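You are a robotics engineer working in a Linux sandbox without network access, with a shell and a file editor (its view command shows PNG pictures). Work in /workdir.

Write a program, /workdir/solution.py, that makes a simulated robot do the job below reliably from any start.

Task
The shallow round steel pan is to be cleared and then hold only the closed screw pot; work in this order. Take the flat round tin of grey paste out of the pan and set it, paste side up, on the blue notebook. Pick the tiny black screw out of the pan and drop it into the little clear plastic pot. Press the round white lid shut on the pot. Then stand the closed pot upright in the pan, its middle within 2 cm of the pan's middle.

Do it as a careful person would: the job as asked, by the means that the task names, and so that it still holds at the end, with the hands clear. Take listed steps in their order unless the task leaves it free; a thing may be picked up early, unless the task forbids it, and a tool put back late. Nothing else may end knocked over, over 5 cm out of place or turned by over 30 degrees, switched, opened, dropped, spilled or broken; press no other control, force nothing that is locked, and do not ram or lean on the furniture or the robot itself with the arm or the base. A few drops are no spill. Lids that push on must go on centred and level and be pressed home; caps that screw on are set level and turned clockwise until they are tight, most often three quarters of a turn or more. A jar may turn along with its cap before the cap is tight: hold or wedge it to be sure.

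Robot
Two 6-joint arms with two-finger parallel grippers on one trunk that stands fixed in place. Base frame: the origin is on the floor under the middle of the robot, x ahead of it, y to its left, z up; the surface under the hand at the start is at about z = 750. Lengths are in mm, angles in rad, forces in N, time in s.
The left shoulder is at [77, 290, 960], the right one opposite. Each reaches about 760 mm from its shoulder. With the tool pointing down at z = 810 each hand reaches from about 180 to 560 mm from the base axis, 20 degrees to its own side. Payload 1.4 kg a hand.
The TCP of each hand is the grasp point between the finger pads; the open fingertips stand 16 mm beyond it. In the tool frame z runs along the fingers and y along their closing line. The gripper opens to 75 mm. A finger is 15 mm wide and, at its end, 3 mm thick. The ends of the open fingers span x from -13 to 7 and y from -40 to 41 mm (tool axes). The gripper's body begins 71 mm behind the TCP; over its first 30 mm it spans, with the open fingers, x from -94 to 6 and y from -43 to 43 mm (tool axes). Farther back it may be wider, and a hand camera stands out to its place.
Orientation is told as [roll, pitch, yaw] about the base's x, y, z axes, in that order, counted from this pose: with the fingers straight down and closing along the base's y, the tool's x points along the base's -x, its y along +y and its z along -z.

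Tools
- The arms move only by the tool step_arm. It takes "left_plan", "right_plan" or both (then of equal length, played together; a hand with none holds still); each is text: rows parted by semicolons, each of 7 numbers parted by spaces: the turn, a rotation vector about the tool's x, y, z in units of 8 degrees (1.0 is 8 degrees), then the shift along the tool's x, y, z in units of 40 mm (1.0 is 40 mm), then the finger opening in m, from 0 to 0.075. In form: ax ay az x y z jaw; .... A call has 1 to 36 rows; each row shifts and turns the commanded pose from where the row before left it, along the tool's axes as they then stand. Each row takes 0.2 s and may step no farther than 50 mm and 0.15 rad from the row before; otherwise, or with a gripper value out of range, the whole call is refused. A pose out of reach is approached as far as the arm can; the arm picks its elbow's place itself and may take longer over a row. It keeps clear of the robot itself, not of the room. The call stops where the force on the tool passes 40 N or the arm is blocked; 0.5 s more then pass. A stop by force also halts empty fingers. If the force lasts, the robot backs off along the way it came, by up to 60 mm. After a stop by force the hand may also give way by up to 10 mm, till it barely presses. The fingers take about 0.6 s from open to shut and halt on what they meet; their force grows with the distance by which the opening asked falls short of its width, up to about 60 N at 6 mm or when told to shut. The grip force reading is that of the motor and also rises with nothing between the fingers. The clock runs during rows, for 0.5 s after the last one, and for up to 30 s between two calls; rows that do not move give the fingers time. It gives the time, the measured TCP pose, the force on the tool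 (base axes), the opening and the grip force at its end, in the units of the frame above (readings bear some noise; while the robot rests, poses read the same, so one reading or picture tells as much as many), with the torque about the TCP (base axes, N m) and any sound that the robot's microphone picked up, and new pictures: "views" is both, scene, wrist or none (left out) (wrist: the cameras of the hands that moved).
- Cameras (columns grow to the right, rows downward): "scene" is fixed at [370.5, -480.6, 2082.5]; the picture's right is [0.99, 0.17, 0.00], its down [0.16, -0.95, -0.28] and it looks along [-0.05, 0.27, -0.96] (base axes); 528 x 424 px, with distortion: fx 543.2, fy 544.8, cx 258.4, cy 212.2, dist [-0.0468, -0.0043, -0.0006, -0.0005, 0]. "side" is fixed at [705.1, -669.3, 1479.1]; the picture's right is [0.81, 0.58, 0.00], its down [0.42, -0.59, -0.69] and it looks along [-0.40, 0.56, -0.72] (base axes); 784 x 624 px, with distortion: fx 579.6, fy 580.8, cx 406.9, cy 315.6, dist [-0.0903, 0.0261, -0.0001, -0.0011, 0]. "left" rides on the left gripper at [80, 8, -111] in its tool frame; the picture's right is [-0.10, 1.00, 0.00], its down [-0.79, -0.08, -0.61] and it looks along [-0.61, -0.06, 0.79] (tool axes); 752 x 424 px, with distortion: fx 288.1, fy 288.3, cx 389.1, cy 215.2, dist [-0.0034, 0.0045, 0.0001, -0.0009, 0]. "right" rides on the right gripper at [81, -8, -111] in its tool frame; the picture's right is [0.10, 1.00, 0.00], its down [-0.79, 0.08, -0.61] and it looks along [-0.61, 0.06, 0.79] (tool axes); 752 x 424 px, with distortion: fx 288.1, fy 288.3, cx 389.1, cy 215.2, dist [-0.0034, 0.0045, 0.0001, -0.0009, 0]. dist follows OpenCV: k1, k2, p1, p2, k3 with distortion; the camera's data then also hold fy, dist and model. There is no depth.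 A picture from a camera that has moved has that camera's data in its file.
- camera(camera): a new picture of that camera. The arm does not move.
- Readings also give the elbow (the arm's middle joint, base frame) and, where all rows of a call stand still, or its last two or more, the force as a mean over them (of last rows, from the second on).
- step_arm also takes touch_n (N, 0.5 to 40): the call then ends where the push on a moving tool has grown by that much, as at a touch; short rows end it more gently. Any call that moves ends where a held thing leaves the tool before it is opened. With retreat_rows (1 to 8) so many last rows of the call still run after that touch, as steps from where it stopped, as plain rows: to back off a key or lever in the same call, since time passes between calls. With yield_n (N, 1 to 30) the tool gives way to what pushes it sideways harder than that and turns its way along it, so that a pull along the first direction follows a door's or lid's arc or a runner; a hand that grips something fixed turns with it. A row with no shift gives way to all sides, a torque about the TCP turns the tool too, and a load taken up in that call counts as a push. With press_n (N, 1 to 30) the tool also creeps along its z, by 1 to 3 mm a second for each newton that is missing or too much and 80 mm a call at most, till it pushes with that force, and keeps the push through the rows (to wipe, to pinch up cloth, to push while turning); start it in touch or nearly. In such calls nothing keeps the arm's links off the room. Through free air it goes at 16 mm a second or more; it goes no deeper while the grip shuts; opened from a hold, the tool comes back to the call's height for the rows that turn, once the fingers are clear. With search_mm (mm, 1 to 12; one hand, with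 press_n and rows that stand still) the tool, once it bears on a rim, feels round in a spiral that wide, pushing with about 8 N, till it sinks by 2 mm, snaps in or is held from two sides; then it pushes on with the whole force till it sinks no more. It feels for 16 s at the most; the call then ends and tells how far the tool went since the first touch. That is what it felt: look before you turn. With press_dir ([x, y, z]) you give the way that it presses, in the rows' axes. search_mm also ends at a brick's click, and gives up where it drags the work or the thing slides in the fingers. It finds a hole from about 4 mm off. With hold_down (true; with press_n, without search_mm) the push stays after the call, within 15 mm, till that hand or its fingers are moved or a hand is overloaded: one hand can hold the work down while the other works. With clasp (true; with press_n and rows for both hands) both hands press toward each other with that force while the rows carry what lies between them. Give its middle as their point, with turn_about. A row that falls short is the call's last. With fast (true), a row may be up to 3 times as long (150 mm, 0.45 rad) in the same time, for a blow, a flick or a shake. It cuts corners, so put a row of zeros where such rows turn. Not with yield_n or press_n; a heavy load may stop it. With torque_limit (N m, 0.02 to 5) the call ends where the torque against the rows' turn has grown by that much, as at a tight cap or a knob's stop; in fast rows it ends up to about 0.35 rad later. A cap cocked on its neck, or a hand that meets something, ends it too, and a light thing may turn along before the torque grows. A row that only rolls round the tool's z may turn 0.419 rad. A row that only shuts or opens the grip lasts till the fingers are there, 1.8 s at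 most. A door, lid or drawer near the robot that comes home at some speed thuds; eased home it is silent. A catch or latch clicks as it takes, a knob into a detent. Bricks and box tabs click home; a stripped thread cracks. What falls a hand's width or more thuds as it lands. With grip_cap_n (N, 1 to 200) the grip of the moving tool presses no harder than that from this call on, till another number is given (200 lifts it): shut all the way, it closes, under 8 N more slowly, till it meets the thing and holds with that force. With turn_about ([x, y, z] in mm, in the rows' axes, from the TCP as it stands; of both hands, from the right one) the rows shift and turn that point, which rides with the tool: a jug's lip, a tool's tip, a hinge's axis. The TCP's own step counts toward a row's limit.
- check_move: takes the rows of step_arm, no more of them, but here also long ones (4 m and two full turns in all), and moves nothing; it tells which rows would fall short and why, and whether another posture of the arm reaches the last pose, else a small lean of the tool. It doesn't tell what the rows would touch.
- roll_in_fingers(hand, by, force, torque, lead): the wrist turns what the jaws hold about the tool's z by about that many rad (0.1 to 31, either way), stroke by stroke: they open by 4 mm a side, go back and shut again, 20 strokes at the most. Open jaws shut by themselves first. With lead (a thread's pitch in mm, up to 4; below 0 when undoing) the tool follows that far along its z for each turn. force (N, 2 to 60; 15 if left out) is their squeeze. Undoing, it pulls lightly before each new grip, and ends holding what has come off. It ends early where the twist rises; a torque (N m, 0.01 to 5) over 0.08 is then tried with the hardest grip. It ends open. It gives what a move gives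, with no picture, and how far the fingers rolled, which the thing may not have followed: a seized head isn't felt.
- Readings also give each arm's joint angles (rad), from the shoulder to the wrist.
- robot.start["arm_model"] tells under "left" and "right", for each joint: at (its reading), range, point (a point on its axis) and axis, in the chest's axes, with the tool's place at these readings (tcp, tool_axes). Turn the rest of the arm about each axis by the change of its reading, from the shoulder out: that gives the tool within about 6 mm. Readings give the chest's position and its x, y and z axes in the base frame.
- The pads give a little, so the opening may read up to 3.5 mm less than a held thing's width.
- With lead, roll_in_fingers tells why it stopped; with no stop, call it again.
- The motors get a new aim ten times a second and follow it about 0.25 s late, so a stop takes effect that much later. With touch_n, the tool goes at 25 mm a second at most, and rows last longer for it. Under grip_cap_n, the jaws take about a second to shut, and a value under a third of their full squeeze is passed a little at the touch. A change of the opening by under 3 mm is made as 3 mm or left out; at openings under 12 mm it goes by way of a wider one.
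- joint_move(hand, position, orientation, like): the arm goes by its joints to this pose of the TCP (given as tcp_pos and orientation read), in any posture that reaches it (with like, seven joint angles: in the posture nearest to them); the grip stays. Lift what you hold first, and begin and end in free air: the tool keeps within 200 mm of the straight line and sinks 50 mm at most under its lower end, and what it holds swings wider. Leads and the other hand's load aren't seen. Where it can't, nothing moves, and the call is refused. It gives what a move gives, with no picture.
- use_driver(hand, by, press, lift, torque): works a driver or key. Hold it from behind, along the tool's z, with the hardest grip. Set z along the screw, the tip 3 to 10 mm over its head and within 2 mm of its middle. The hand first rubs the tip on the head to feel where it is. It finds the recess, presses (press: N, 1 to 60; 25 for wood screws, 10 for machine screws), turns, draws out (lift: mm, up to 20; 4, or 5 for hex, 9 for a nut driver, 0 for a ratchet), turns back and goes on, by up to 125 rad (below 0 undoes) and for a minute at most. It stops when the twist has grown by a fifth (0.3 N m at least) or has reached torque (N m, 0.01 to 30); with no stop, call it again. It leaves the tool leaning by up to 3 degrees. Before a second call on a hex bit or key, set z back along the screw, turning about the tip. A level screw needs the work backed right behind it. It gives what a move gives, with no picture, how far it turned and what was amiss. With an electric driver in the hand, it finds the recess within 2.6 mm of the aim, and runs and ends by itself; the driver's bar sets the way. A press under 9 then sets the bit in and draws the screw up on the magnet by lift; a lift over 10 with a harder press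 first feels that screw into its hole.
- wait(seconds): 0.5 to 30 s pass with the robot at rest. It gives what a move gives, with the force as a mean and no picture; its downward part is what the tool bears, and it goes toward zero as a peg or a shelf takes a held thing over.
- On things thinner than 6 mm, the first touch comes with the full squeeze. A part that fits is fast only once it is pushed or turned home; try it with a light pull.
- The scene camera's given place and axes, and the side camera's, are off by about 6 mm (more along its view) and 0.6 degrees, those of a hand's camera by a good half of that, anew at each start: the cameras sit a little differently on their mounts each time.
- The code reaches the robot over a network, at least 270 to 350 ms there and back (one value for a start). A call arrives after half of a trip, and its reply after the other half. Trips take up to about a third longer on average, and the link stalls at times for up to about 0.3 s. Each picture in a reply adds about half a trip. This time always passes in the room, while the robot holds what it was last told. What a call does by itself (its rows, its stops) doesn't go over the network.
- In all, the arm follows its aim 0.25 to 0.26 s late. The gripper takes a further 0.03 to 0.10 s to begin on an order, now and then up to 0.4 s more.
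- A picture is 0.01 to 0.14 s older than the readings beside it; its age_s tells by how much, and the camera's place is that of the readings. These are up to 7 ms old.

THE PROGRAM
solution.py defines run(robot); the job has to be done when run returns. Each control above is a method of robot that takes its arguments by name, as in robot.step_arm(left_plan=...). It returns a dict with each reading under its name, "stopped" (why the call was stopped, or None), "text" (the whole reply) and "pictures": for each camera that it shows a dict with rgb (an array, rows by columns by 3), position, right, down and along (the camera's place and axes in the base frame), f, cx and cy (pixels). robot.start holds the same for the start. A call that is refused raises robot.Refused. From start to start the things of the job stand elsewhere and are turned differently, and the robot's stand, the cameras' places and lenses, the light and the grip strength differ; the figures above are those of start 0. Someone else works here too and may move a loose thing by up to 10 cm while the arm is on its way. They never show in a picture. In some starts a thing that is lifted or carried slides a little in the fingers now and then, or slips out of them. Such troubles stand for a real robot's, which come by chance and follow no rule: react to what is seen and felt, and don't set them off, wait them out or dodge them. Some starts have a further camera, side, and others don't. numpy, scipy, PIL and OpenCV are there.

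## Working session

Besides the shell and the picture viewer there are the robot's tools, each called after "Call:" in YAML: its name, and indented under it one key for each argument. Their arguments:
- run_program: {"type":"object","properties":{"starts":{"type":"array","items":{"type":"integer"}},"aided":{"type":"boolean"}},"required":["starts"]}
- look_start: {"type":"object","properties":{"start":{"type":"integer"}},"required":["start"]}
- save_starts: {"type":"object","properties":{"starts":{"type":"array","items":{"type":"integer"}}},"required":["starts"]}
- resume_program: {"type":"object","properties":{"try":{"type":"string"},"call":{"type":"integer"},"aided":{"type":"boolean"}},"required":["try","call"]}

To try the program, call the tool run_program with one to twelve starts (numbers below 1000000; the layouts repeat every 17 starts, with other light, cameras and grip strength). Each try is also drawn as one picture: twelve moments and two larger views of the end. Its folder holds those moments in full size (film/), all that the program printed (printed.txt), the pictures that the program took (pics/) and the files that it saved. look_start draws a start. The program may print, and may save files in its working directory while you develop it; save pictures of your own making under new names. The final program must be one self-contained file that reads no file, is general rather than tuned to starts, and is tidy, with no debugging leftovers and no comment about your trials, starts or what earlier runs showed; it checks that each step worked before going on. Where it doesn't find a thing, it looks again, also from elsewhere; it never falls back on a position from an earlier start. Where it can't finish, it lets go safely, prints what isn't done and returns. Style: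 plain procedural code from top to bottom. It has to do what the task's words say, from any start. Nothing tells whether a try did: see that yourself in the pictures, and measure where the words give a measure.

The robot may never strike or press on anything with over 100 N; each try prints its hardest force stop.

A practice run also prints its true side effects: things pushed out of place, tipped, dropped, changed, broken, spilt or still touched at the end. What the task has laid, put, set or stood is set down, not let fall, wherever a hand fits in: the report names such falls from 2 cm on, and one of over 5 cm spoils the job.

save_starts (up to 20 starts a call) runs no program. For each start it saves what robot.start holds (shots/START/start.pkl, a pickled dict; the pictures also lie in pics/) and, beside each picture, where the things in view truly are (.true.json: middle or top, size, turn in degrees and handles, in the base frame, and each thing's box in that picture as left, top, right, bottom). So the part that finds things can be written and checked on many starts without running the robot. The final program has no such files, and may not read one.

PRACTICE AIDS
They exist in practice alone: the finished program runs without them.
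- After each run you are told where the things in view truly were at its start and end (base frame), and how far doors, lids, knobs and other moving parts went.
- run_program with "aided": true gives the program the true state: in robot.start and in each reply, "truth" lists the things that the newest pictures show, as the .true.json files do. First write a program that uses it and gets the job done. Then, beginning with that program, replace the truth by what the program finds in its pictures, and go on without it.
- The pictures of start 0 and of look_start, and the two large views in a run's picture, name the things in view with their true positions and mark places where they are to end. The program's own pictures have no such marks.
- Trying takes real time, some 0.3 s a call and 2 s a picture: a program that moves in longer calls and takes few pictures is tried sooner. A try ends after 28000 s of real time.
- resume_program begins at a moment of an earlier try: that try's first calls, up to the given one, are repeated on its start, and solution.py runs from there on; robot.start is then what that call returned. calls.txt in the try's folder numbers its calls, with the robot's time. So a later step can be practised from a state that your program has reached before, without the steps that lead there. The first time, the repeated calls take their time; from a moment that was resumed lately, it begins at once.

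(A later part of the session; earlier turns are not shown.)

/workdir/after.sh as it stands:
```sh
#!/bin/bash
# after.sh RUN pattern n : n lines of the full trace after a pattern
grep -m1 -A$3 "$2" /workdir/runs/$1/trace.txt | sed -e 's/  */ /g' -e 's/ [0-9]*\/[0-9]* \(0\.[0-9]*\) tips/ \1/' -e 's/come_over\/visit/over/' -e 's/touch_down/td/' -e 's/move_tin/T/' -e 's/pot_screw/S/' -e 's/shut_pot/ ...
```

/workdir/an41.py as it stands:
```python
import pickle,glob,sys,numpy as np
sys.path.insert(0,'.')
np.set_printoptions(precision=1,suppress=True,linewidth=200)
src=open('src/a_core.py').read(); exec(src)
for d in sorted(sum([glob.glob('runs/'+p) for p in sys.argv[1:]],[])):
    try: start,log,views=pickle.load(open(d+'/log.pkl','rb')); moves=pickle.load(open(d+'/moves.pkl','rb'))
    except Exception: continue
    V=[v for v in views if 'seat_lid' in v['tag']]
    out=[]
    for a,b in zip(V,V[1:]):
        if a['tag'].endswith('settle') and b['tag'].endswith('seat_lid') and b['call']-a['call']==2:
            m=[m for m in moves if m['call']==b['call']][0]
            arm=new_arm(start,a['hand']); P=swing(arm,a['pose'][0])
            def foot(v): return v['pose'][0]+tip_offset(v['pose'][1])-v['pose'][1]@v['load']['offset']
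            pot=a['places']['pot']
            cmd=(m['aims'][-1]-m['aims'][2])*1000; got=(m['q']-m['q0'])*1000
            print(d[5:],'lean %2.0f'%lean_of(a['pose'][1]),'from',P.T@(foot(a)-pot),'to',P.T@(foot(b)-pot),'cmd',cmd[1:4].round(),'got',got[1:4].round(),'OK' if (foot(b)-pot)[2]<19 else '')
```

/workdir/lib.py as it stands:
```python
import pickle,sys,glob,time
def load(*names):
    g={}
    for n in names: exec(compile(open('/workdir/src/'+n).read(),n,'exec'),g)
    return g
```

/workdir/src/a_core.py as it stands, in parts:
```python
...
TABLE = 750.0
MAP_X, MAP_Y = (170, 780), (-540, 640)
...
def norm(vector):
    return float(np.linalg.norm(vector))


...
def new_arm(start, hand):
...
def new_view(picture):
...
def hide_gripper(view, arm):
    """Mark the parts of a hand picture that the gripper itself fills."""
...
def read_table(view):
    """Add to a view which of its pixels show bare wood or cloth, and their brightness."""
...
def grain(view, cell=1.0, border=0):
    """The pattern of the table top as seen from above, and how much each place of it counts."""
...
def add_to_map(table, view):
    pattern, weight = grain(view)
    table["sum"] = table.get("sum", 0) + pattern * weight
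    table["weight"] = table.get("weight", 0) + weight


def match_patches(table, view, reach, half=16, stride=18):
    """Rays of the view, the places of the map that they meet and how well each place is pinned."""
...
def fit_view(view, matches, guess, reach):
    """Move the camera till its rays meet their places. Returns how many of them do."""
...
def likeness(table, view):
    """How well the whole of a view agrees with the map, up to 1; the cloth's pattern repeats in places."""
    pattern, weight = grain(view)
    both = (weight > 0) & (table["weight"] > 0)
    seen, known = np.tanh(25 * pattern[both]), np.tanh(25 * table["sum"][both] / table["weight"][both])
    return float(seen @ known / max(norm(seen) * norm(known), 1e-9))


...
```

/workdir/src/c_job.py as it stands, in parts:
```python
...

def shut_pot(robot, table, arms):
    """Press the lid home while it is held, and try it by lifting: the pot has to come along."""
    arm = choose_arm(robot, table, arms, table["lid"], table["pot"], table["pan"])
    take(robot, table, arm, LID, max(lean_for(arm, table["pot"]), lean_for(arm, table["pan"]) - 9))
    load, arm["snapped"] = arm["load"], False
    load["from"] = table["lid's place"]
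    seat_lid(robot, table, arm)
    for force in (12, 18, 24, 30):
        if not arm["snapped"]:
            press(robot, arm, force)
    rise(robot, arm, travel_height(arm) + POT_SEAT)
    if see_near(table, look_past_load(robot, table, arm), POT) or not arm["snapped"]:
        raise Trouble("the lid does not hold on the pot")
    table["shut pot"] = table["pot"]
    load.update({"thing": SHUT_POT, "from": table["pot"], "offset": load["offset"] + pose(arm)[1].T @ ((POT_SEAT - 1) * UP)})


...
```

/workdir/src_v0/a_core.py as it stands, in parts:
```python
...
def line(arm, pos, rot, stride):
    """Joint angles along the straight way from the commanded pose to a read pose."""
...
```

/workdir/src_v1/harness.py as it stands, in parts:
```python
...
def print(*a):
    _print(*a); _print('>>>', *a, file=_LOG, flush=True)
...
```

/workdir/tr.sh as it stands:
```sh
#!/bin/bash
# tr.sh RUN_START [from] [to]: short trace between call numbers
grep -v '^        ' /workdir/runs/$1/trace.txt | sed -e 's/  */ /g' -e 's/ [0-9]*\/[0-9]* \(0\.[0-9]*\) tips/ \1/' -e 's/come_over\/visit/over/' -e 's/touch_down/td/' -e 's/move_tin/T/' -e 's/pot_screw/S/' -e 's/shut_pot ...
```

Call:
run_program:
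  starts: [139,140,101,110,112,122,127,141,115,111]
  aided: true

```text
start 139: the program ran to its end; ended at 104 s after 50 calls; force stops 0; side effects: screw pot/cap is still touched; picture: runs/022_start139/film.png
truly, at the start (base frame, mm): thermal paste tin middle [400.0, 3.0, 766.0], turned 90.0 degrees; notebook middle [337.0, -263.0, 756.0], turned -104.0 degrees; screw pot middle [485.0, 252.0, 761.0], turned 25.0 degrees; parts dish top [400.0, 20.0, 760.0], turned 90.0 degrees; steel parts dish middle [400.0, 20.0, 766.0], turned 90.0 degrees; screw pot lid middle [320.0, 140.0, 754.0], turned 90.0 degrees; paste spreader middle [560.0, -83.0, 754.0], turned 94.0 degrees; cleaning cloth middle [565.0, -342.0, 751.0], its own corners [[645.0, -381.0, 751.0], [643.0, -381.0, 752.0], [485.0, -377.0, 752.0], [486.0, -378.0, 751.0]], 54% lying open
truly, at the end (base frame, mm): thermal paste tin middle [400.0, 3.0, 766.0], turned 90.0 degrees; notebook middle [337.0, -263.0, 756.0], turned -104.0 degrees; screw pot middle [484.0, 253.0, 800.0], turned 27.0 degrees; parts dish top [400.0, 20.0, 760.0], turned 90.0 degrees; screw pot lid middle [484.0, 253.0, 810.0], turned 116.0 degrees; laptop charging plug middle [635.0, 239.0, 755.0], turned -180.0 degrees; charger lead middle [621.0, 448.0, 753.0]; steel parts dish middle [400.0, 20.0, 766.0], turned 90.0 degrees; 8 GB memory module middle [780.0, 350.0, 752.0], turned 102.0 degrees; test button middle [590.0, 562.0, 785.0], slid to -0.0 (shut 0.0, open 2.0); erase button middle [614.0, 562.0, 785.0], slid to -0.0 (shut 0.0, open 2.0); paste spreader middle [560.0, -83.0, 754.0], turned 94.0 degrees; laptop bottom cover middle [728.0, -4.0, 756.0], turned 90.0 degrees; DVD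 drive middle [718.0, -15.0, 764.0], turned 94.0 degrees; solid state drive middle [845.0, 280.0, 754.0], turned 82.0 degrees; drive tester middle [575.0, 625.0, 768.0], turned 90.0 degrees
truly, parts that move: test button slides from 0 (shut) to 2 (open) mm: -0 at the start, -0 to -0 on the way, -0 at the end; erase button slides from 0 (shut) to 2 (open) mm: -0 at the start, -0 to -0 on the way, -0 at the end
   [call 47 t=97.4] heard: snap
While drawing back: dev stop.
While drawing back: dev stop.
The job is done.
cpu 11

start 140: the program ran to its end; ended at 128 s after 56 calls; force stops 0; side effects: screw pot/cap is still touched; picture: runs/022_start140/film.png
truly, at the start (base frame, mm): thermal paste tin middle [450.0, 3.0, 766.0], turned 90.0 degrees; notebook middle [430.0, -174.0, 757.0], turned 92.0 degrees; screw pot middle [530.0, 238.0, 761.0], turned 35.0 degrees; parts dish top [450.0, 20.0, 760.0], turned 90.0 degrees; screw pot lid middle [370.0, 140.0, 754.0], turned 90.0 degrees; steel parts dish middle [450.0, 20.0, 766.0], turned 90.0 degrees; cleaning cloth middle [615.0, -342.0, 751.0], its own corners [[695.0, -381.0, 751.0], [693.0, -381.0, 752.0], [535.0, -377.0, 752.0], [536.0, -378.0, 751.0]], 54% lying open; laptop charging plug middle [685.0, 239.0, 755.0], turned -180.0 degrees
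truly, at the end (base frame, mm): thermal paste tin middle [450.0, 3.0, 766.0], turned 90.0 degrees; notebook middle [430.0, -174.0, 757.0], turned 92.0 degrees; cover screw middle [450.0, 38.0, 762.0], turned 90.0 degrees; screw pot middle [527.0, 238.0, 811.0], turned 35.0 degrees; parts dish top [450.0, 20.0, 760.0], turned 90.0 degrees; screw pot lid middle [527.0, 238.0, 820.0], turned 111.0 degrees; laptop charging plug middle [685.0, 239.0, 755.0], turned -180.0 degrees; steel parts dish middle [450.0, 20.0, 766.0], turned 90.0 degrees; charger lead middle [671.0, 448.0, 753.0]; 8 GB memory module middle [830.0, 350.0, 752.0], turned 102.0 degrees; paste spreader middle [610.0, -83.0, 754.0], turned 94.0 degrees; test button middle [640.0, 562.0, 785.0], slid to -0.0 (shut 0.0, open 2.0); laptop bottom cover middle [778.0, -4.0, 756.0], turned 90.0 degrees; erase button middle [664.0, 562.0, 785.0], slid to -0.0 (shut 0.0, open 2.0); DVD drive middle [768.0, -15.0, 764.0], turned 94.0 degrees; solid state drive middle [895.0, 280.0, 754.0], turned 82.0 degrees
truly, parts that move: test button slides from 0 (shut) to 2 (open) mm: -0 at the start, -0 to -0 on the way, -0 at the end; erase button slides from 0 (shut) to 2 (open) mm: -0 at the start, -0 to -0 on the way, -0 at the end
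   [call 53 t=120.8] heard: snap
While drawing back: dev stop.
While drawing back: dev stop.
The job is done.
cpu 15

start 101: the program ran to its end; ended at 78 s after 32 calls; force stops 0; side effects: screw pot/cap is still touched; picture: runs/022_start101/film.png
truly, at the start (base frame, mm): thermal paste tin middle [500.0, 3.0, 766.0], turned 90.0 degrees; notebook middle [364.0, -145.0, 756.0], turned -82.0 degrees; screw pot middle [527.0, 300.0, 761.0], turned 109.0 degrees; parts dish top [500.0, 20.0, 760.0], turned 90.0 degrees; screw pot lid middle [420.0, 140.0, 754.0], turned 90.0 degrees; steel parts dish middle [500.0, 20.0, 766.0], turned 90.0 degrees; cleaning cloth middle [665.0, -342.0, 751.0], its own corners [[745.0, -381.0, 751.0], [743.0, -381.0, 752.0], [585.0, -377.0, 752.0], [586.0, -378.0, 751.0]], 54% lying open
truly, at the end (base frame, mm): thermal paste tin middle [500.0, 3.0, 766.0], turned 90.0 degrees; notebook middle [364.0, -145.0, 756.0], turned -82.0 degrees; cover screw middle [500.0, 38.0, 762.0], turned 90.0 degrees; screw pot middle [531.0, 300.0, 813.0], turned 110.0 degrees; parts dish top [500.0, 20.0, 760.0], turned 90.0 degrees; screw pot lid middle [531.0, 300.0, 823.0], turned 116.0 degrees; laptop charging plug middle [735.0, 239.0, 755.0], turned -180.0 degrees; charger lead middle [721.0, 448.0, 753.0]; steel parts dish middle [500.0, 20.0, 766.0], turned 90.0 degrees; test button middle [690.0, 562.0, 785.0], slid to -0.0 (shut 0.0, open 2.0); erase button middle [714.0, 562.0, 785.0], slid to -0.0 (shut 0.0, open 2.0); drive tester middle [675.0, 625.0, 768.0], turned 90.0 degrees; 8 GB memory module middle [880.0, 350.0, 752.0], turned 102.0 degrees; paste spreader middle [660.0, -83.0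, 754.0], turned 94.0 degrees; solid state drive middle [945.0, 280.0, 754.0], turned 82.0 degrees; laptop bottom cover middle [828.0, -4.0, 756.0], turned 90.0 degrees
truly, parts that move: test button slides from 0 (shut) to 2 (open) mm: -0 at the start, -0 to -0 on the way, -0 at the end; erase button slides from 0 (shut) to 2 (open) mm: -0 at the start, -0 to -0 on the way, -0 at the end
   [call 28 t=68.2] heard: snap
While drawing back: dev stop.
While drawing back: dev stop.
The job is done.
cpu 7

start 110: the program ran to its end; ended at 90 s after 41 calls; force stops 0; side effects: screw pot/cap is still touched; picture: runs/022_start110/film.png
truly, at the start (base frame, mm): thermal paste tin middle [500.0, 3.0, 766.0], turned 90.0 degrees; notebook middle [430.0, -187.0, 756.0], turned 70.0 degrees; screw pot middle [480.0, 240.0, 761.0], turned -52.0 degrees; parts dish top [500.0, 20.0, 760.0], turned 90.0 degrees; screw pot lid middle [420.0, 140.0, 754.0], turned 90.0 degrees; steel parts dish middle [500.0, 20.0, 766.0], turned 90.0 degrees; paste spreader middle [660.0, -82.0, 754.0], turned 94.0 degrees
truly, at the end (base frame, mm): thermal paste tin middle [500.0, 3.0, 766.0], turned 90.0 degrees; notebook middle [430.0, -187.0, 756.0], turned 70.0 degrees; cover screw middle [500.0, 38.0, 762.0], turned 90.0 degrees; screw pot middle [480.0, 240.0, 806.0], turned -52.0 degrees; parts dish top [500.0, 20.0, 760.0], turned 90.0 degrees; screw pot lid middle [480.0, 240.0, 815.0], turned 105.0 degrees; steel parts dish middle [500.0, 20.0, 766.0], turned 90.0 degrees; laptop charging plug middle [735.0, 239.0, 755.0], turned -180.0 degrees; charger lead middle [720.0, 449.0, 753.0]; paste spreader middle [660.0, -82.0, 754.0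], turned 94.0 degrees; test button middle [690.0, 562.0, 785.0], slid to -0.0 (shut 0.0, open 2.0); erase button middle [714.0, 562.0, 785.0], slid to -0.0 (shut 0.0, open 2.0); laptop bottom cover middle [829.0, -4.0, 756.0], turned 90.0 degrees; 8 GB memory module middle [880.0, 350.0, 752.0], turned 102.0 degrees; drive tester middle [675.0, 625.0, 768.0], turned 90.0 degrees; DVD drive middle [818.0, -15.0, 764.0], turned 94.0 degrees
truly, parts that move: test button slides from 0 (shut) to 2 (open) mm: -0 at the start, -0 to -0 on the way, -0 at the end; erase button slides from 0 (shut) to 2 (open) mm: -0 at the start, -0 to -0 on the way, -0 at the end
   [call 38 t=82.6] heard: snap
While drawing back: dev stop.
While drawing back: dev stop.
The job is done.
cpu 9

start 112: the program ran to its end; ended at 97 s after 43 calls; force stops 0; side effects: screw pot/cap is still touched; picture: runs/022_start112/film.png
truly, at the start (base frame, mm): thermal paste tin middle [400.0, -47.0, 766.0], turned 90.0 degrees; notebook middle [350.0, -280.0, 756.0], turned 70.0 degrees; screw pot middle [323.0, 194.0, 761.0], turned 95.0 degrees; parts dish top [400.0, -30.0, 760.0], turned 90.0 degrees; screw pot lid middle [320.0, 90.0, 754.0], turned 90.0 degrees; steel parts dish middle [400.0, -30.0, 766.0], turned 90.0 degrees; paste spreader middle [560.0, -132.0, 754.0], turned 94.0 degrees; cleaning cloth middle [565.0, -392.0, 751.0], its own corners [[645.0, -431.0, 751.0], [644.0, -431.0, 752.0], [485.0, -427.0, 752.0], [486.0, -428.0, 751.0]], 54% lying open
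truly, at the end (base frame, mm): thermal paste tin middle [400.0, -47.0, 766.0], turned 90.0 degrees; notebook middle [350.0, -280.0, 756.0], turned 70.0 degrees; cover screw middle [400.0, -12.0, 762.0], turned 90.0 degrees; screw pot middle [324.0, 194.0, 761.0], turned 99.0 degrees; parts dish top [400.0, -30.0, 760.0], turned 90.0 degrees; screw pot lid middle [321.0, 195.0, 828.0], turned 106.0 degrees; steel parts dish middle [400.0, -30.0, 766.0], turned 90.0 degrees; laptop charging plug middle [635.0, 189.0, 755.0], turned -180.0 degrees; charger lead middle [620.0, 399.0, 753.0]; cleaning cloth middle [565.0, -392.0, 751.0], its own corners [[645.0, -431.0, 751.0], [644.0, -431.0, 752.0], [485.0, -427.0, 752.0], [486.0, -428.0, 751.0]], 54% lying open; paste spreader middle [560.0, -132.0, 754.0], turned 94.0 degrees; test button middle [590.0, 512.0, 785.0], slid to -0.0 (shut 0.0, open 2.0); erase button middle [614.0, 512.0, 785.0], slid to -0.0 (shut 0.0, open 2.0)
truly, parts that move: test button slides from 0 (shut) to 2 (open) mm: -0 at the start, -0 to -0 on the way, -0 at the end; erase button slides from 0 (shut) to 2 (open) mm: -0 at the start, -0 to -0 on the way, -0 at the end
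While pressing the lid shut: the lid does not hold on the pot.
While pressing the lid shut: dev stop.
While pressing the lid shut: dev stop.
While pressing the lid shut: dev stop.
While pressing the lid shut: dev stop.
While drawing back: dev stop.
While drawing back: dev stop.
Not done: pressing the lid shut, standing the pot in the pan.
cpu 10

start 122: the program ran to its end; ended at 123 s after 52 calls; force stops 0; side effects: screw pot/cap is still touched; picture: runs/022_start122/film.png
truly, at the start (base frame, mm): thermal paste tin middle [400.0, 3.0, 766.0], turned 90.0 degrees; notebook middle [337.0, -263.0, 756.0], turned -104.0 degrees; screw pot middle [485.0, 252.0, 761.0], turned 25.0 degrees; parts dish top [400.0, 20.0, 760.0], turned 90.0 degrees; screw pot lid middle [320.0, 140.0, 754.0], turned 90.0 degrees; steel parts dish middle [400.0, 20.0, 766.0], turned 90.0 degrees; laptop charging plug middle [635.0, 239.0, 755.0], turned -180.0 degrees; cleaning cloth middle [565.0, -342.0, 751.0], its own corners [[645.0, -381.0, 751.0], [643.0, -381.0, 752.0], [485.0, -377.0, 752.0], [486.0, -378.0, 751.0]], 54% lying open; charger lead middle [621.0, 448.0, 753.0]; test button middle [590.0, 562.0, 785.0], slid to -0.0 (shut 0.0, open 2.0); erase button middle [614.0, 562.0, 785.0], slid to -0.0 (shut 0.0, open 2.0)
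truly, at the end (base frame, mm): thermal paste tin middle [400.0, 3.0, 766.0], turned 90.0 degrees; notebook middle [337.0, -263.0, 756.0], turned -104.0 degrees; screw pot middle [484.0, 253.0, 800.0], turned 24.0 degrees; parts dish top [400.0, 20.0, 760.0], turned 90.0 degrees; screw pot lid middle [485.0, 253.0, 810.0], turned 115.0 degrees; laptop charging plug middle [635.0, 239.0, 755.0], turned -180.0 degrees; charger lead middle [621.0, 448.0, 753.0]; steel parts dish middle [400.0, 20.0, 766.0], turned 90.0 degrees; 8 GB memory module middle [780.0, 350.0, 752.0], turned 102.0 degrees; test button middle [590.0, 562.0, 785.0], slid to -0.0 (shut 0.0, open 2.0); erase button middle [614.0, 562.0, 785.0], slid to -0.0 (shut 0.0, open 2.0); paste spreader middle [560.0, -83.0, 754.0], turned 94.0 degrees; laptop bottom cover middle [728.0, -4.0, 756.0], turned 90.0 degrees; DVD drive middle [718.0, -15.0, 764.0], turned 94.0 degrees; solid state drive middle [845.0, 280.0, 754.0], turned 82.0 degrees; drive tester middle [575.0, 625.0, 768.0], turned 90.0 degrees
truly, parts that move: test button slides from 0 (shut) to 2 (open) mm: -0 at the start, -0 to -0 on the way, -0 at the end; erase button slides from 0 (shut) to 2 (open) mm: -0 at the start, -0 to -0 on the way, -0 at the end
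   [call 49 t=116.3] heard: snap
While drawing back: dev stop.
While drawing back: dev stop.
The job is done.
cpu 13

start 127: the program ran to its end; ended at 137 s after 59 calls; force stops 0; side effects: screw pot/cap is still touched; picture: runs/022_start127/film.png
truly, at the start (base frame, mm): thermal paste tin middle [500.0, 3.0, 766.0], turned 90.0 degrees; notebook middle [430.0, -187.0, 756.0], turned 69.0 degrees; screw pot middle [480.0, 240.0, 761.0], turned -52.0 degrees; parts dish top [500.0, 20.0, 760.0], turned 90.0 degrees; screw pot lid middle [420.0, 140.0, 754.0], turned 90.0 degrees; steel parts dish middle [500.0, 20.0, 766.0], turned 90.0 degrees; paste spreader middle [660.0, -83.0, 754.0], turned 94.0 degrees
truly, at the end (base frame, mm): thermal paste tin middle [500.0, 3.0, 766.0], turned 90.0 degrees; notebook middle [430.0, -187.0, 756.0], turned 69.0 degrees; cover screw middle [500.0, 38.0, 762.0], turned 90.0 degrees; screw pot middle [483.0, 239.0, 811.0], turned -51.0 degrees; parts dish top [500.0, 20.0, 760.0], turned 90.0 degrees; screw pot lid middle [483.0, 239.0, 820.0], turned 106.0 degrees; steel parts dish middle [500.0, 20.0, 766.0], turned 90.0 degrees; laptop charging plug middle [735.0, 239.0, 755.0], turned -180.0 degrees; charger lead middle [721.0, 448.0, 753.0]; paste spreader middle [660.0, -83.0, 754.0], turned 94.0 degrees; test button middle [690.0, 562.0, 785.0], slid to -0.0 (shut 0.0, open 2.0); erase button middle [714.0, 562.0, 785.0], slid to -0.0 (shut 0.0, open 2.0); laptop bottom cover middle [828.0, -4.0, 756.0], turned 90.0 degrees; 8 GB memory module middle [880.0, 350.0, 752.0], turned 102.0 degrees; DVD drive middle [818.0, -15.0, 764.0], turned 94.0 degrees; drive tester middle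 [675.0, 625.0, 768.0], turned 90.0 degrees
truly, parts that move: test button slides from 0 (shut) to 2 (open) mm: -0 at the start, -0 to -0 on the way, -0 at the end; erase button slides from 0 (shut) to 2 (open) mm: -0 at the start, -0 to -0 on the way, -0 at the end
   [call 55 t=127.4] heard: snap
While drawing back: dev stop.
While drawing back: dev stop.
The job is done.
cpu 15

start 141: the program ran to its end; ended at 90 s after 39 calls; force stops 0; side effects: screw pot/cap is still touched; picture: runs/022_start141/film.png
truly, at the start (base frame, mm): thermal paste tin middle [500.0, 53.0, 766.0], turned 90.0 degrees; notebook middle [460.0, -205.0, 756.0], turned 78.0 degrees; screw pot middle [466.0, 297.0, 761.0], turned 84.0 degrees; parts dish top [500.0, 70.0, 760.0], turned 90.0 degrees; screw pot lid middle [420.0, 190.0, 754.0], turned 90.0 degrees; steel parts dish middle [500.0, 70.0, 766.0], turned 90.0 degrees; paste spreader middle [660.0, -32.0, 754.0], turned 94.0 degrees
truly, at the end (base frame, mm): thermal paste tin middle [500.0, 53.0, 766.0], turned 90.0 degrees; notebook middle [460.0, -205.0, 756.0], turned 78.0 degrees; cover screw middle [500.0, 88.0, 762.0], turned 90.0 degrees; screw pot middle [463.0, 298.0, 808.0], turned 83.0 degrees; parts dish top [500.0, 70.0, 760.0], turned 90.0 degrees; screw pot lid middle [463.0, 298.0, 818.0], turned 107.0 degrees; steel parts dish middle [500.0, 70.0, 766.0], turned 90.0 degrees; laptop charging plug middle [735.0, 289.0, 755.0], turned -180.0 degrees; charger lead middle [720.0, 499.0, 753.0]; paste spreader middle [660.0, -32.0, 754.0], turned 94.0 degrees; test button middle [690.0, 612.0, 785.0], slid to -0.0 (shut 0.0, open 2.0); erase button middle [714.0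, 612.0, 785.0], slid to -0.0 (shut 0.0, open 2.0); drive tester middle [675.0, 675.0, 768.0], turned 90.0 degrees; 8 GB memory module middle [880.0, 400.0, 752.0], turned 102.0 degrees; laptop bottom cover middle [828.0, 46.0, 756.0], turned 90.0 degrees; DVD drive middle [818.0, 35.0, 764.0], turned 94.0 degrees
truly, parts that move: test button slides from 0 (shut) to 2 (open) mm: -0 at the start, -0 to -0 on the way, -0 at the end; erase button slides from 0 (shut) to 2 (open) mm: -0 at the start, -0 to -0 on the way, -0 at the end
   [call 36 t=82.8] heard: snap
While drawing back: dev stop.
While drawing back: dev stop.
The job is done.
cpu 9

start 115: the program ran to its end; ended at 81 s after 28 calls; force stops 0; side effects: screw pot/cap is still touched; picture: runs/022_start115/film.png
truly, at the start (base frame, mm): thermal paste tin middle [400.0, 53.0, 766.0], turned 90.0 degrees; notebook middle [340.0, -134.0, 756.0], turned -101.0 degrees; screw pot middle [468.0, 189.0, 761.0], turned -120.0 degrees; parts dish top [400.0, 70.0, 760.0], turned 90.0 degrees; screw pot lid middle [320.0, 190.0, 754.0], turned 90.0 degrees; steel parts dish middle [400.0, 70.0, 766.0], turned 90.0 degrees; cleaning cloth middle [565.0, -292.0, 751.0], its own corners [[645.0, -331.0, 751.0], [644.0, -331.0, 752.0], [485.0, -327.0, 752.0], [486.0, -328.0, 751.0]], 54% lying open; laptop charging plug middle [635.0, 289.0, 755.0], turned -180.0 degrees; paste spreader middle [560.0, -32.0, 754.0], turned 94.0 degrees
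truly, at the end (base frame, mm): thermal paste tin middle [400.0, 53.0, 766.0], turned 90.0 degrees; notebook middle [340.0, -134.0, 756.0], turned -101.0 degrees; cover screw middle [400.0, 88.0, 762.0], turned 90.0 degrees; screw pot middle [468.0, 189.0, 761.0], turned -120.0 degrees; parts dish top [400.0, 70.0, 760.0], turned 90.0 degrees; screw pot lid middle [483.0, 186.0, 796.0], turned 96.0 degrees; steel parts dish middle [400.0, 70.0, 766.0], turned 90.0 degrees; laptop charging plug middle [635.0, 289.0, 755.0], turned -180.0 degrees; paste spreader middle [560.0, -32.0, 754.0], turned 94.0 degrees; laptop bottom cover middle [728.0, 46.0, 756.0], turned 90.0 degrees; DVD drive middle [718.0, 35.0, 764.0], turned 94.0 degrees; charger lead middle [620.0, 499.0, 753.0]; 8 GB memory module middle [780.0, 400.0, 752.0], turned 102.0 degrees; solid state drive middle [845.0, 330.0, 754.0], turned 82.0 degrees; cleaning cloth middle [565.0, -292.0, 751.0], its own corners [[645.0, -331.0, 751.0], [644.0, -331.0, 752.0], [485.0, -327.0, 752.0], [486.0, -328.0, 751.0]], 54% lying open; small cross-head screwdriver middle [917.0, 70.0, 757.0], turned 143.0 degrees
truly, parts that move: test button slides from 0 (shut) to 2 (open) mm: -0 at the start, -0 to -0 on the way, -0 at the end; erase button slides from 0 (shut) to 2 (open) mm: -0 at the start, -0 to -0 on the way, -0 at the end
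While pressing the lid shut: the hand does not get over the pot.
While pressing the lid shut: dev stop.
While pressing the lid shut: dev stop.
While pressing the lid shut: dev stop.
While pressing the lid shut: dev stop.
While drawing back: dev stop.
While drawing back: dev stop.
Not done: pressing the lid shut, standing the pot in the pan.
cpu 13

start 111: the program ran to its end; ended at 88 s after 41 calls; force stops 0; side effects: screw pot/cap is still touched; picture: runs/022_start111/film.png
truly, at the start (base frame, mm): thermal paste tin middle [450.0, 3.0, 766.0], turned 90.0 degrees; notebook middle [393.0, -265.0, 756.0], turned -48.0 degrees; screw pot middle [438.0, 131.0, 761.0], turned -119.0 degrees; parts dish top [450.0, 20.0, 760.0], turned 90.0 degrees; screw pot lid middle [370.0, 140.0, 754.0], turned 90.0 degrees; steel parts dish middle [450.0, 20.0, 766.0], turned 90.0 degrees; laptop charging plug middle [685.0, 239.0, 755.0], turned -180.0 degrees; paste spreader middle [610.0, -83.0, 754.0], turned 94.0 degrees
truly, at the end (base frame, mm): thermal paste tin middle [450.0, 3.0, 766.0], turned 90.0 degrees; notebook middle [393.0, -265.0, 756.0], turned -48.0 degrees; cover screw middle [450.0, 38.0, 762.0], turned 90.0 degrees; screw pot middle [437.0, 131.0, 805.0], turned -119.0 degrees; parts dish top [450.0, 20.0, 760.0], turned 90.0 degrees; screw pot lid middle [437.0, 131.0, 815.0], turned 93.0 degrees; steel parts dish middle [450.0, 20.0, 766.0], turned 90.0 degrees; laptop charging plug middle [685.0, 239.0, 755.0], turned -180.0 degrees; paste spreader middle [610.0, -83.0, 754.0], turned 94.0 degrees; laptop bottom cover middle [778.0, -4.0, 756.0], turned 90.0 degrees; DVD drive middle [768.0, -15.0, 764.0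], turned 94.0 degrees; charger lead middle [671.0, 448.0, 753.0]; cleaning cloth middle [615.0, -342.0, 751.0], its own corners [[695.0, -381.0, 751.0], [693.0, -381.0, 752.0], [535.0, -377.0, 752.0], [536.0, -378.0, 751.0]], 54% lying open
truly, parts that move: test button slides from 0 (shut) to 2 (open) mm: -0 at the start, -0 to -0 on the way, -0 at the end
   [call 38 t=81.0] heard: snap
While drawing back: dev stop.
While drawing back: dev stop.
The job is done.
cpu 9
```

```bash
cd /workdir && python3 an41.py '022*'; ./tr.sh 022_start112 22 44; ./after.sh 022_start115 close_on 16
```

```text
022_start101 lean  1 from [ 1.6  0.1 24.9] to [-0.4  0.  17.2] cmd [8. 0. 0.] got [19. -3. -2.] OK
022_start110 lean  9 from [ 1.1 -0.4 23.4] to [-1.  -0.4 18.6] cmd [7. 0. 0.] got [11.  2. -2.] OK
022_start111 lean  2 from [ 1.  -0.5 22.2] to [-0.1 -0.1 20.6] cmd [6. 0. 0.] got [ 6. -4.  5.] 
022_start112 lean  2 from [ 1.1  0.  22. ] to [-1.6  0.1 18.7] cmd [9. 0. 0.] got [14. -1.  1.] OK
022_start122 lean  2 from [ 1.6  0.2 23.3] to [-2.   0.3 18.3] cmd [7. 0. 0.] got [14. -2.  8.] OK
022_start127 lean  8 from [ 1.   0.  23.9] to [ 1.4  0.  19.7] cmd [8. 0. 0.] got [10. -0. -9.] 
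022_start139 lean  2 from [ 1.6  0.5 23.7] to [ 0.5  0.5 21.1] cmd [8. 0. 0.] got [ 8. -2. -0.] 
022_start140 lean  8 from [ 1.6 -0.4 23.3] to [ 0.5 -0.5 20.8] cmd [6. 0. 0.] got [ -1.  11. -10.] 
022_start141 lean  1 from [ 1.5  0.2 23.5] to [ 0.3  0.2 19.2] cmd [8. 0. 0.] got [11.  2. -5.] 
 22 l L/seat_lid/settle 0.87 [343.7 181.9 775.4] l2 g36.0 | lid[322, 193, 784]/0
 24 l L/seat_lid/settle 0.89 [344.4 183. 780. ] l3 g36.0 | lid[322, 194, 789]/1
 26 l L/seat_lid/settle 0.91 [344.8 182.8 773.4] l2 g36.0 | lid[323, 194, 782]/0
 28 l L/seat_lid/settle 0.92 [342.4 183.7 771.7] l2 g36.0 | lid[321, 195, 780]/1
 30 l L/seat_lid/settle 0.93 [342.5 183.7 771.6] l2 g36.0 |
 32 l L/seat_lid/settle 0.94 [344.4 183. 771.4] l2 g36.0 | lid[322, 194, 780]/0
 34 l L/seat_lid/settle 0.95 [342.8 183.6 771.5] l2 g36.0 | lid[321, 195, 780]/1
 36 l L/seat_lid 0.94 [340.3 184.6 768.2] l1 g36.0 | lid[319, 196, 777]/1
 press 12 [341. 184.4 762.5] [-3.1, 1.7, 10.7]
 press 18 [340.9 184.2 761.7] [-2.4, -0.1, 19.6]
 press 24 [341. 184.3 759.7] [-3.3, 0.9, 24.2]
 press 30 [341. 183.7 753.1] [-2.3, 0.9, 29.7]
 43 l L 0.93 [342.3 183.5 810.6] l1 g36.0 | pot[324, 194, 761]/0 lid[321, 195, 828]/13
>>> While pressing the lid shut: the lid does not hold on the pot.
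>>> While pressing the lid shut: dev stop.
>>> While pressing the lid shut: dev stop.
>>> While pressing the lid shut: dev stop.
>>> While pressing the lid shut: dev stop.
>>> While drawing back: dev stop.
>>> While drawing back: dev stop.
>>> Not done: pressing the lid shut, standing the pot in the pan.
>>> cpu 10
 17 l L/take/close_on 0.89 [344.8 213.5 749.9] l2 g36.0 | lid[320, 191, 754]/0
 20 l L/seat_lid/over UNPLACED 70/192 tips [507.8 205. 791.9] l2 g36.0 | lid[486, 179, 795]/1
 pan 12 f750 -> [420.9 96. ] r1.002 s0.75
 pot 12 f750 -> [490.4 214.8] r1.008 s0.98
 22 l L/seat_lid/over UNPLACED 69/190 tips [505. 213.1 789.8] l1 g36.0 | lid[483, 187, 793]/0
 pan 12 f750 -> [420.1 96.5] r1.002 s0.75
 pot 12 f750 -> [489.7 215.4] r1.006 s0.98
 24 l L/seat_lid/over UNPLACED 76/191 tips [504.9 212.4 791.6] l2 g36.0 | lid[483, 186, 795]/0
 pan 12 f750 -> [420.2 96.8] r1.000 s0.78
 pot 12 f750 -> [489.7 215.7] r1.006 s0.99
 26 l L/seat_lid/over UNPLACED 68/191 tips [503.9 212.7 789. ] l1 g36.0 | lid[482, 186, 792]/0
 pan 12 f750 -> [419.9 96.6] r1.001 s0.78
 pot 12 f750 -> [489.5 215.5] r1.005 s0.99
 28 l L/seat_lid/over UNPLACED 73/192 tips [504.4 212.4 792.9] l2 g36.0 | lid[483, 186, 796]/0
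 pan 12 f750 -> [420. 96.8] r0.999 s0.78
 pot 12 f750 -> [489.5 215.6] r1.006 s0.99
>>> While pressing the lid shut: the hand does not get over the pot.
```

```bash
cd /workdir && head -50 runs/022_start112/trace.txt | grep -v '^   ' | sed -e 's/  */ /g' -e 's/shut_pot/L/' | cut -c1-160 | head -9; grep -v '^   ' runs/022_start115/trace.txt | sed -e 's/  */ /g' -e 's/shut_pot/L/'| cut -c1-130 | head -8; python3 - <<'E'
import glob,re,numpy as np
R=[]
for f in sorted(glob.glob('/workdir/runs/01[6-9]_*/trace.txt')+glob.glob('/workdir/runs/02*/trace.txt')):
    for l in open(f):
        m=re.search(r'(UNPLACED )?(\d+)/(\d+)( [\d.]+)? tips',l)
        if m: R.append((f.split('/')[3],bool(m[1]),int(m[2]),int(m[3]),float(m[4] or -1),l[:60]))
P=np.array([(r[2]/r[3],r[4],r[2]) for r in R if not r[1]])
print(len(P),np.percentile(P,[0,0.1,1,5,50],axis=0).round(2).T)
for r in R:
    if r[1]: print(r)
E
```

```text
 5 l L/choose_arm/make_ready/sweep 212/271 0.74 tips [438.8 152.2 905.2] lean 8 gap 75.0 | tin[400, -47, 766]/0 book[350, -280, 756]/0 screw[400, -12, 762]/0 po
 7 l L/choose_arm/make_ready/sweep 243/305 0.82 tips [330.7 154. 883. ] lean 12 gap 75.0 |
 9 l L/take/come_over/visit 192/254 0.83 tips [336.6 82.2 818.7] lean 2 gap 50.0 |
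 11 l L/take/visit 195/242 0.90 tips [338.9 81.8 775.6] lean 3 gap 50.0 |
 13 l L/take/settle 182/213 0.92 tips [338.1 80.3 760.9] lean 2 gap 50.0 |
 15 l L/take/touch_down 160/189 0.91 tips [338.4 80. 749.6] lean 2 gap 50.0 |
 17 l L/take/close_on 187/206 0.93 tips [339.2 81. 749.5] lean 2 gap 36.0 | lid[321, 91, 754]/0
 20 l L/seat_lid/come_over/visit 166/234 0.81 tips [352.9 169.8 790. ] lean 2 gap 36.0 | lid[334, 180, 795]/0
 22 l L/seat_lid/settle 173/233 0.87 tips [343.7 181.9 775.4] lean 2 gap 36.0 | lid[322, 193, 784]/0
 5 l L/choose_arm/make_ready/sweep 114/212 0.72 tips [444.6 187.4 902.7] lean 9 gap 75.0 | tin[400, 53, 766]/0 book[340, -134, 756
 7 l L/choose_arm/make_ready/sweep 193/254 0.83 tips [323.6 159.4 883. ] lean 12 gap 75.0 |
 9 l L/take/come_over/visit 199/252 0.81 tips [346.9 202.2 821.1] lean 3 gap 50.0 |
 11 l L/take/visit 180/222 0.86 tips [344.7 212.8 776.2] lean 3 gap 50.0 |
 13 l L/take/settle 177/205 0.87 tips [345.1 212. 762.1] lean 2 gap 50.0 |
 15 l L/take/touch_down 159/188 0.89 tips [344.4 212.4 750. ] lean 2 gap 50.0 |
 17 l L/take/close_on 176/204 0.89 tips [344.8 213.5 749.9] lean 2 gap 36.0 | lid[320, 191, 754]/0
 20 l L/seat_lid/come_over/visit UNPLACED 70/192 tips [507.8 205. 791.9] lean 2 gap 36.0 | lid[486, 179, 795]/1
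3032 [[  0.48   0.54   0.66   0.76   0.89]
 [  0.5    0.57   0.65   0.72   0.88]
 [ 40.    46.03  70.31  95.   167.  ]]
('020_start141', True, 27, 37, -1.0, '  9 l move_tin/take/come_over/visit              UNPLACED 27')
('020_start141', True, 17, 36, -1.0, ' 12 l move_tin/take/come_over/lookouts           UNPLACED 17')
('022_start115', True, 70, 192, -1.0, ' 20 l shut_pot/seat_lid/come_over/visit          UNPLACED 70')
('022_start115', True, 69, 190, -1.0, ' 22 l shut_pot/seat_lid/come_over/visit          UNPLACED 69')
('022_start115', True, 76, 191, -1.0, ' 24 l shut_pot/seat_lid/come_over/visit          UNPLACED 76')
('022_start115', True, 68, 191, -1.0, ' 26 l shut_pot/seat_lid/come_over/visit          UNPLACED 68')
('022_start115', True, 73, 192, -1.0, ' 28 l shut_pot/seat_lid/come_over/visit          UNPLACED 73')
```

```bash
cd /workdir && cat slides.py | head -30; python3 slides.py '01[5-9]*' '02*' | cut -c1-200 | tail -30
```

```text
import pickle,numpy as np,glob,sys
from lib import load
G=load('a_core.py')
N={'tin':'thermal paste tin','lid':'screw pot lid','shut pot':'screw pot lid','screw':'cover screw'}
np.set_printoptions(precision=0,suppress=True)
n=0
for d in sorted(sum([glob.glob('runs/'+p) for p in sys.argv[1:]],[])):
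    try: start,log,views=pickle.load(open(d+'/log.pkl','rb'))
    except Exception: continue
    prev=None;out=[];n+=1
    for v in views:
        if not v.get('load'): prev=None; continue
        nm=v['load']['thing']['name']
        t=[t for t in log[v['call']][2].get('truth',[]) if t['name']==N[nm]]
        if not t: continue
        pos,rot=v['pose']; rel=np.array(t[0]['centre'])-(pos+G['tip_offset'](rot))
        if prev is not None and v['tag'].split('/')[-1]!='seat_lid' and (abs(rel[2]-prev[0][2])>2.4 or abs(t[0]['tilt']-prev[1])>12): out.append('%s@%d %s dz%.0f tilt%d>%d'%(nm,v['call']+1,v['tag'].split('/')[-1],rel[2]-prev[0][2],prev[1],t[0]['tilt']))
        prev=(rel,t[0]['tilt'])
    if out: print(d[5:],'; '.join(out)[:250])
print(n)
015_start105 screw@88 visit dz-3 tilt1>1; screw@114 visit dz3 tilt2>3
015_start107 tin@39 visit dz-7 tilt0>4
016_start101 tin@20 visit dz-5 tilt0>1
016_start110 lid@110 visit dz3 tilt18>44; shut pot@183 visit dz4 tilt0>0
016_start113 lid@80 visit dz-3 tilt0>1; lid@92 shut_pot dz5 tilt1>1
016_start118 tin@44 settle dz-4 tilt1>2; lid@117 shut_pot dz10 tilt0>4
020_start139 lid@143 shut_pot dz9 tilt11>22; lid@169 settle dz-4 tilt0>2
020_start140 screw@88 visit dz4 tilt1>19; screw@103 visit dz-0 tilt22>7
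020_start142 tin@28 visit dz3 tilt1>19
020_start144 lid@105 visit dz-4 tilt0>1
021_start148 tin@25 visit dz2 tilt1>25
021_start149 tin@22 visit dz-4 tilt0>2
022_start112 lid@22 settle dz4 tilt0>0; lid@43 shut_pot dz9 tilt1>13
022_start141 lid@22 settle dz2 tilt0>0
65
```

```bash
cd /workdir && cat > an42.py <<'E'
import pickle,sys,numpy as np
exec(open('src/a_core.py').read())
start,log,views=pickle.load(open('runs/022_start115/log.pkl','rb'))
table={'scales':[]}
scene=[new_view(r['pictures']['scene']) for n,k,r in log if n=='camera' and k['camera']=='scene'][0]
table['scene']=scene; read_table(scene); add_to_map(table,scene)
arm=new_arm(start,'left')
def mk(v):
    w=new_view(log[v['call']][2]['pictures']['left']); arm['read']=v['read']; arm['gap']=v['gap']; arm['mount']=v['mount']; hide_gripper(w,arm); read_table(w); w['centre'],w['axes']=v['centre'],v['axes']; return w
for v in views[:7]: add_to_map(table,mk(v))
w=mk(views[7]); c0=w['centre'].copy()
print('like',likeness(table,w))
for reach in (26,8,4):
    m=match_patches(table,w,reach); a=fit_view(w,m,(w['centre'],w['axes']),reach); print(reach,a,len(m[0]),w['centre']-c0,likeness(table,w))
known=table['sum']/np.maximum(table['weight'],1e-9); pat,wt=grain(w)
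def im(p): return cv2.cvtColor(np.clip(128+p*1500,0,255).astype(np.uint8),cv2.COLOR_GRAY2BGR)
A,B=im(known),im(pat)
ray=m[0]@w['axes'].T; hit=(w['centre']+ray*((TABLE-w['centre'][2])/ray[:,2])[:,None])[:,:2]
for h,p,pin in zip(hit,m[1],m[2]):
    s=norm(pin@(h-p)); a=(h-[MAP_X[0],MAP_Y[0]])[::-1]; b=a+5*(p-h)[::-1]
    cv2.line(B,tuple(a.astype(int)),tuple(b.astype(int)),(0,200,0) if s<1.2 else (0,0,255),1); cv2.circle(B,tuple(a.astype(int)),2,(0,200,0) if s<1.2 else (0,0,255),-1)
cv2.imwrite('v/a42.png',np.hstack([A[100:560,480:1080],B[100:560,480:1080]]))
E
python3 an42.py
```

```text
like 0.0671931579709053
26 59 188 [ 2.22688818 -3.71606765  0.22050361] 0.8549816608428955
8 70 193 [ 2.13299332 -3.10952337 -0.29438946] 0.8515233993530273
4 65 191 [ 2.22402285 -3.77973756  0.70980763] 0.8564029335975647
```

View /workdir/v/a42.png

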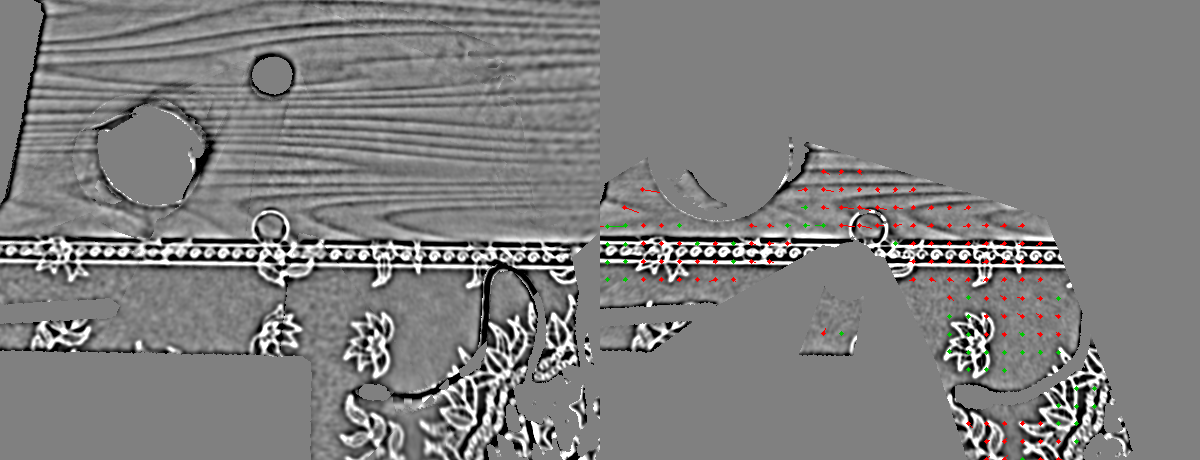

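```bash
cd /workdir && cat > slides2.py <<'E'
import pickle,numpy as np,glob,sys
from lib import load
G=load('a_core.py')
N={'tin':'thermal paste tin','lid':'screw pot lid','shut pot':'screw pot lid','screw':'cover screw'}
np.set_printoptions(precision=1,suppress=True)
for d in sorted(sum([glob.glob('runs/'+p) for p in sys.argv[1:]],[])):
    try: start,log,views=pickle.load(open(d+'/log.pkl','rb'))
    except Exception: continue
    prev=None
    for v in views:
        if not v.get('load'): prev=None; continue
        nm=v['load']['thing']['name']
        t=[t for t in log[v['call']][2].get('truth',[]) if t['name']==N[nm]]
        if not t: continue
        pos,rot=v['pose']; rel=np.array(t[0]['centre'])-(pos+G['tip_offset'](rot)); tag=v['tag'].split('/')[-1]
        if prev is not None and tag not in('seat_lid','shut_pot') and prev[3] not in ('seat_lid','shut_pot'):
            dd=rot.T@(rel-prev[0]); dg=v['gap']-prev[2]; far=np.linalg.norm(pos-prev[4])
            if abs(dd[2])>2.4 or abs(t[0]['tilt']-prev[1])>8 or (abs(dg)>0.25 and nm!='screw') or (np.hypot(*dd[:2])>2.5 and far<40):
                print(d[5:],nm,v['call']+1,prev[3],'>',tag,'far %.0f'%far,'tool d',dd,'tilt',prev[1],t[0]['tilt'],'gap',prev[2],v['gap'])
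        prev=(rel,t[0]['tilt'],v['gap'],tag,pos)
E
python3 slides2.py '01[3-9]*' '02*' | cut -c1-200
```

```text
013_start101 lid 25 visit > visit far 1 tool d [1.5 0.4 4.1] tilt 0 1 gap 36.3 35.5
013_start102 lid 26 settle >  far 7 tool d [ 0.9 -0.  -1.2] tilt 1 18 gap 36.0 36.0
013_start20 lid 20 take > visit far 202 tool d [ 3.7 -0.1  4.4] tilt 0 0 gap 36.0 35.6
014_start104 lid 22 visit > settle far 20 tool d [ 1.8  0.1 -2.6] tilt 0 0 gap 36.1 36.1
015_start105 screw 77 close_on > visit far 247 tool d [ 8.2 -7.8 -2.9] tilt 1 1 gap 3.8 3.8
015_start105 screw 88 visit > visit far 244 tool d [-1.5 11.5  2.8] tilt 1 1 gap 3.8 3.8
015_start105 screw 114 close_on > visit far 244 tool d [ 8.1 -9.4 -3.2] tilt 2 3 gap 3.8 3.8
015_start105 screw 151 close_on > visit far 244 tool d [  8.  -10.5  -2.5] tilt 1 2 gap 3.8 3.8
015_start105 screw 229 close_on > visit far 246 tool d [ 8.4 -9.9 -2.9] tilt 1 1 gap 3.8 3.8
015_start107 tin 39 close_on > visit far 239 tool d [ 2.7 -5.   6.8] tilt 0 4 gap 41.0 40.6
015_start108 screw 54 close_on > visit far 140 tool d [ 1.1 -0.4  0.1] tilt 3 12 gap 3.9 3.9
016_start101 tin 20 close_on > visit far 193 tool d [3.1 0.9 4.6] tilt 0 1 gap 41.0 41.0
016_start101 lid 120 close_on > visit far 199 tool d [-0.5 -1.9  1.6] tilt 0 1 gap 36.3 35.9
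016_start110 screw 64 close_on > visit far 195 tool d [ 2.   1.2 -0.8] tilt 1 11 gap 3.7 3.7
016_start113 lid 80 close_on > visit far 105 tool d [ 1.2 -0.7  3.2] tilt 0 1 gap 36.0 36.0
016_start118 tin 44 visit > settle far 33 tool d [2.4 0.4 3.2] tilt 1 2 gap 41.2 41.0
017_start110 screw 60 close_on > visit far 195 tool d [ 2.3  2.  -0.6] tilt 0 11 gap 3.7 3.7
017_start125 screw 58 close_on > visit far 139 tool d [-0.9 -0.8  0.5] tilt 0 11 gap 3.9 3.9
017_start127 screw 75 close_on > visit far 204 tool d [-1.8 -0.7  0.8] tilt 0 11 gap 3.7 3.7
020_start139 lid 169 visit > settle far 28 tool d [ 1.  -1.   3.7] tilt 0 2 gap 36.1 35.6
020_start140 screw 88 close_on > visit far 251 tool d [ 1.7 -0.8 -4.7] tilt 1 19 gap 3.7 3.7
020_start140 screw 103 visit > visit far 183 tool d [ 0.5 -2.4  0.4] tilt 22 7 gap 3.7 3.7
020_start142 tin 28 visit > visit far 109 tool d [-1.6  0.5 -2.1] tilt 1 19 gap 41.2 41.2
020_start142 screw 65 visit > visit far 94 tool d [-0.4 -0.3  2. ] tilt 1 11 gap 3.8 3.8
020_start143 tin 27 close_on > visit far 216 tool d [-1.7  0.8  2.5] tilt 0 1 gap 41.2 41.2
020_start144 lid 105 close_on > visit far 128 tool d [1.9 0.2 3.5] tilt 0 1 gap 36.2 35.5
021_start148 tin 25 visit > visit far 120 tool d [-0.5  1.9 -1.9] tilt 1 25 gap 40.8 40.8
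021_start149 tin 22 close_on > visit far 109 tool d [0.4 2.1 3.6] tilt 0 2 gap 41.0 41.0
022_start101 lid 20 close_on > visit far 200 tool d [-1.   0.3  2.3] tilt 0 1 gap 36.3 35.9
022_start112 lid 22 visit > settle far 21 tool d [ 2.7 -0.2 -3.7] tilt 0 0 gap 36.0 36.0
022_start141 lid 22 visit > settle far 18 tool d [ 2.   0.3 -2.5] tilt 0 0 gap 36.0 36.0
```

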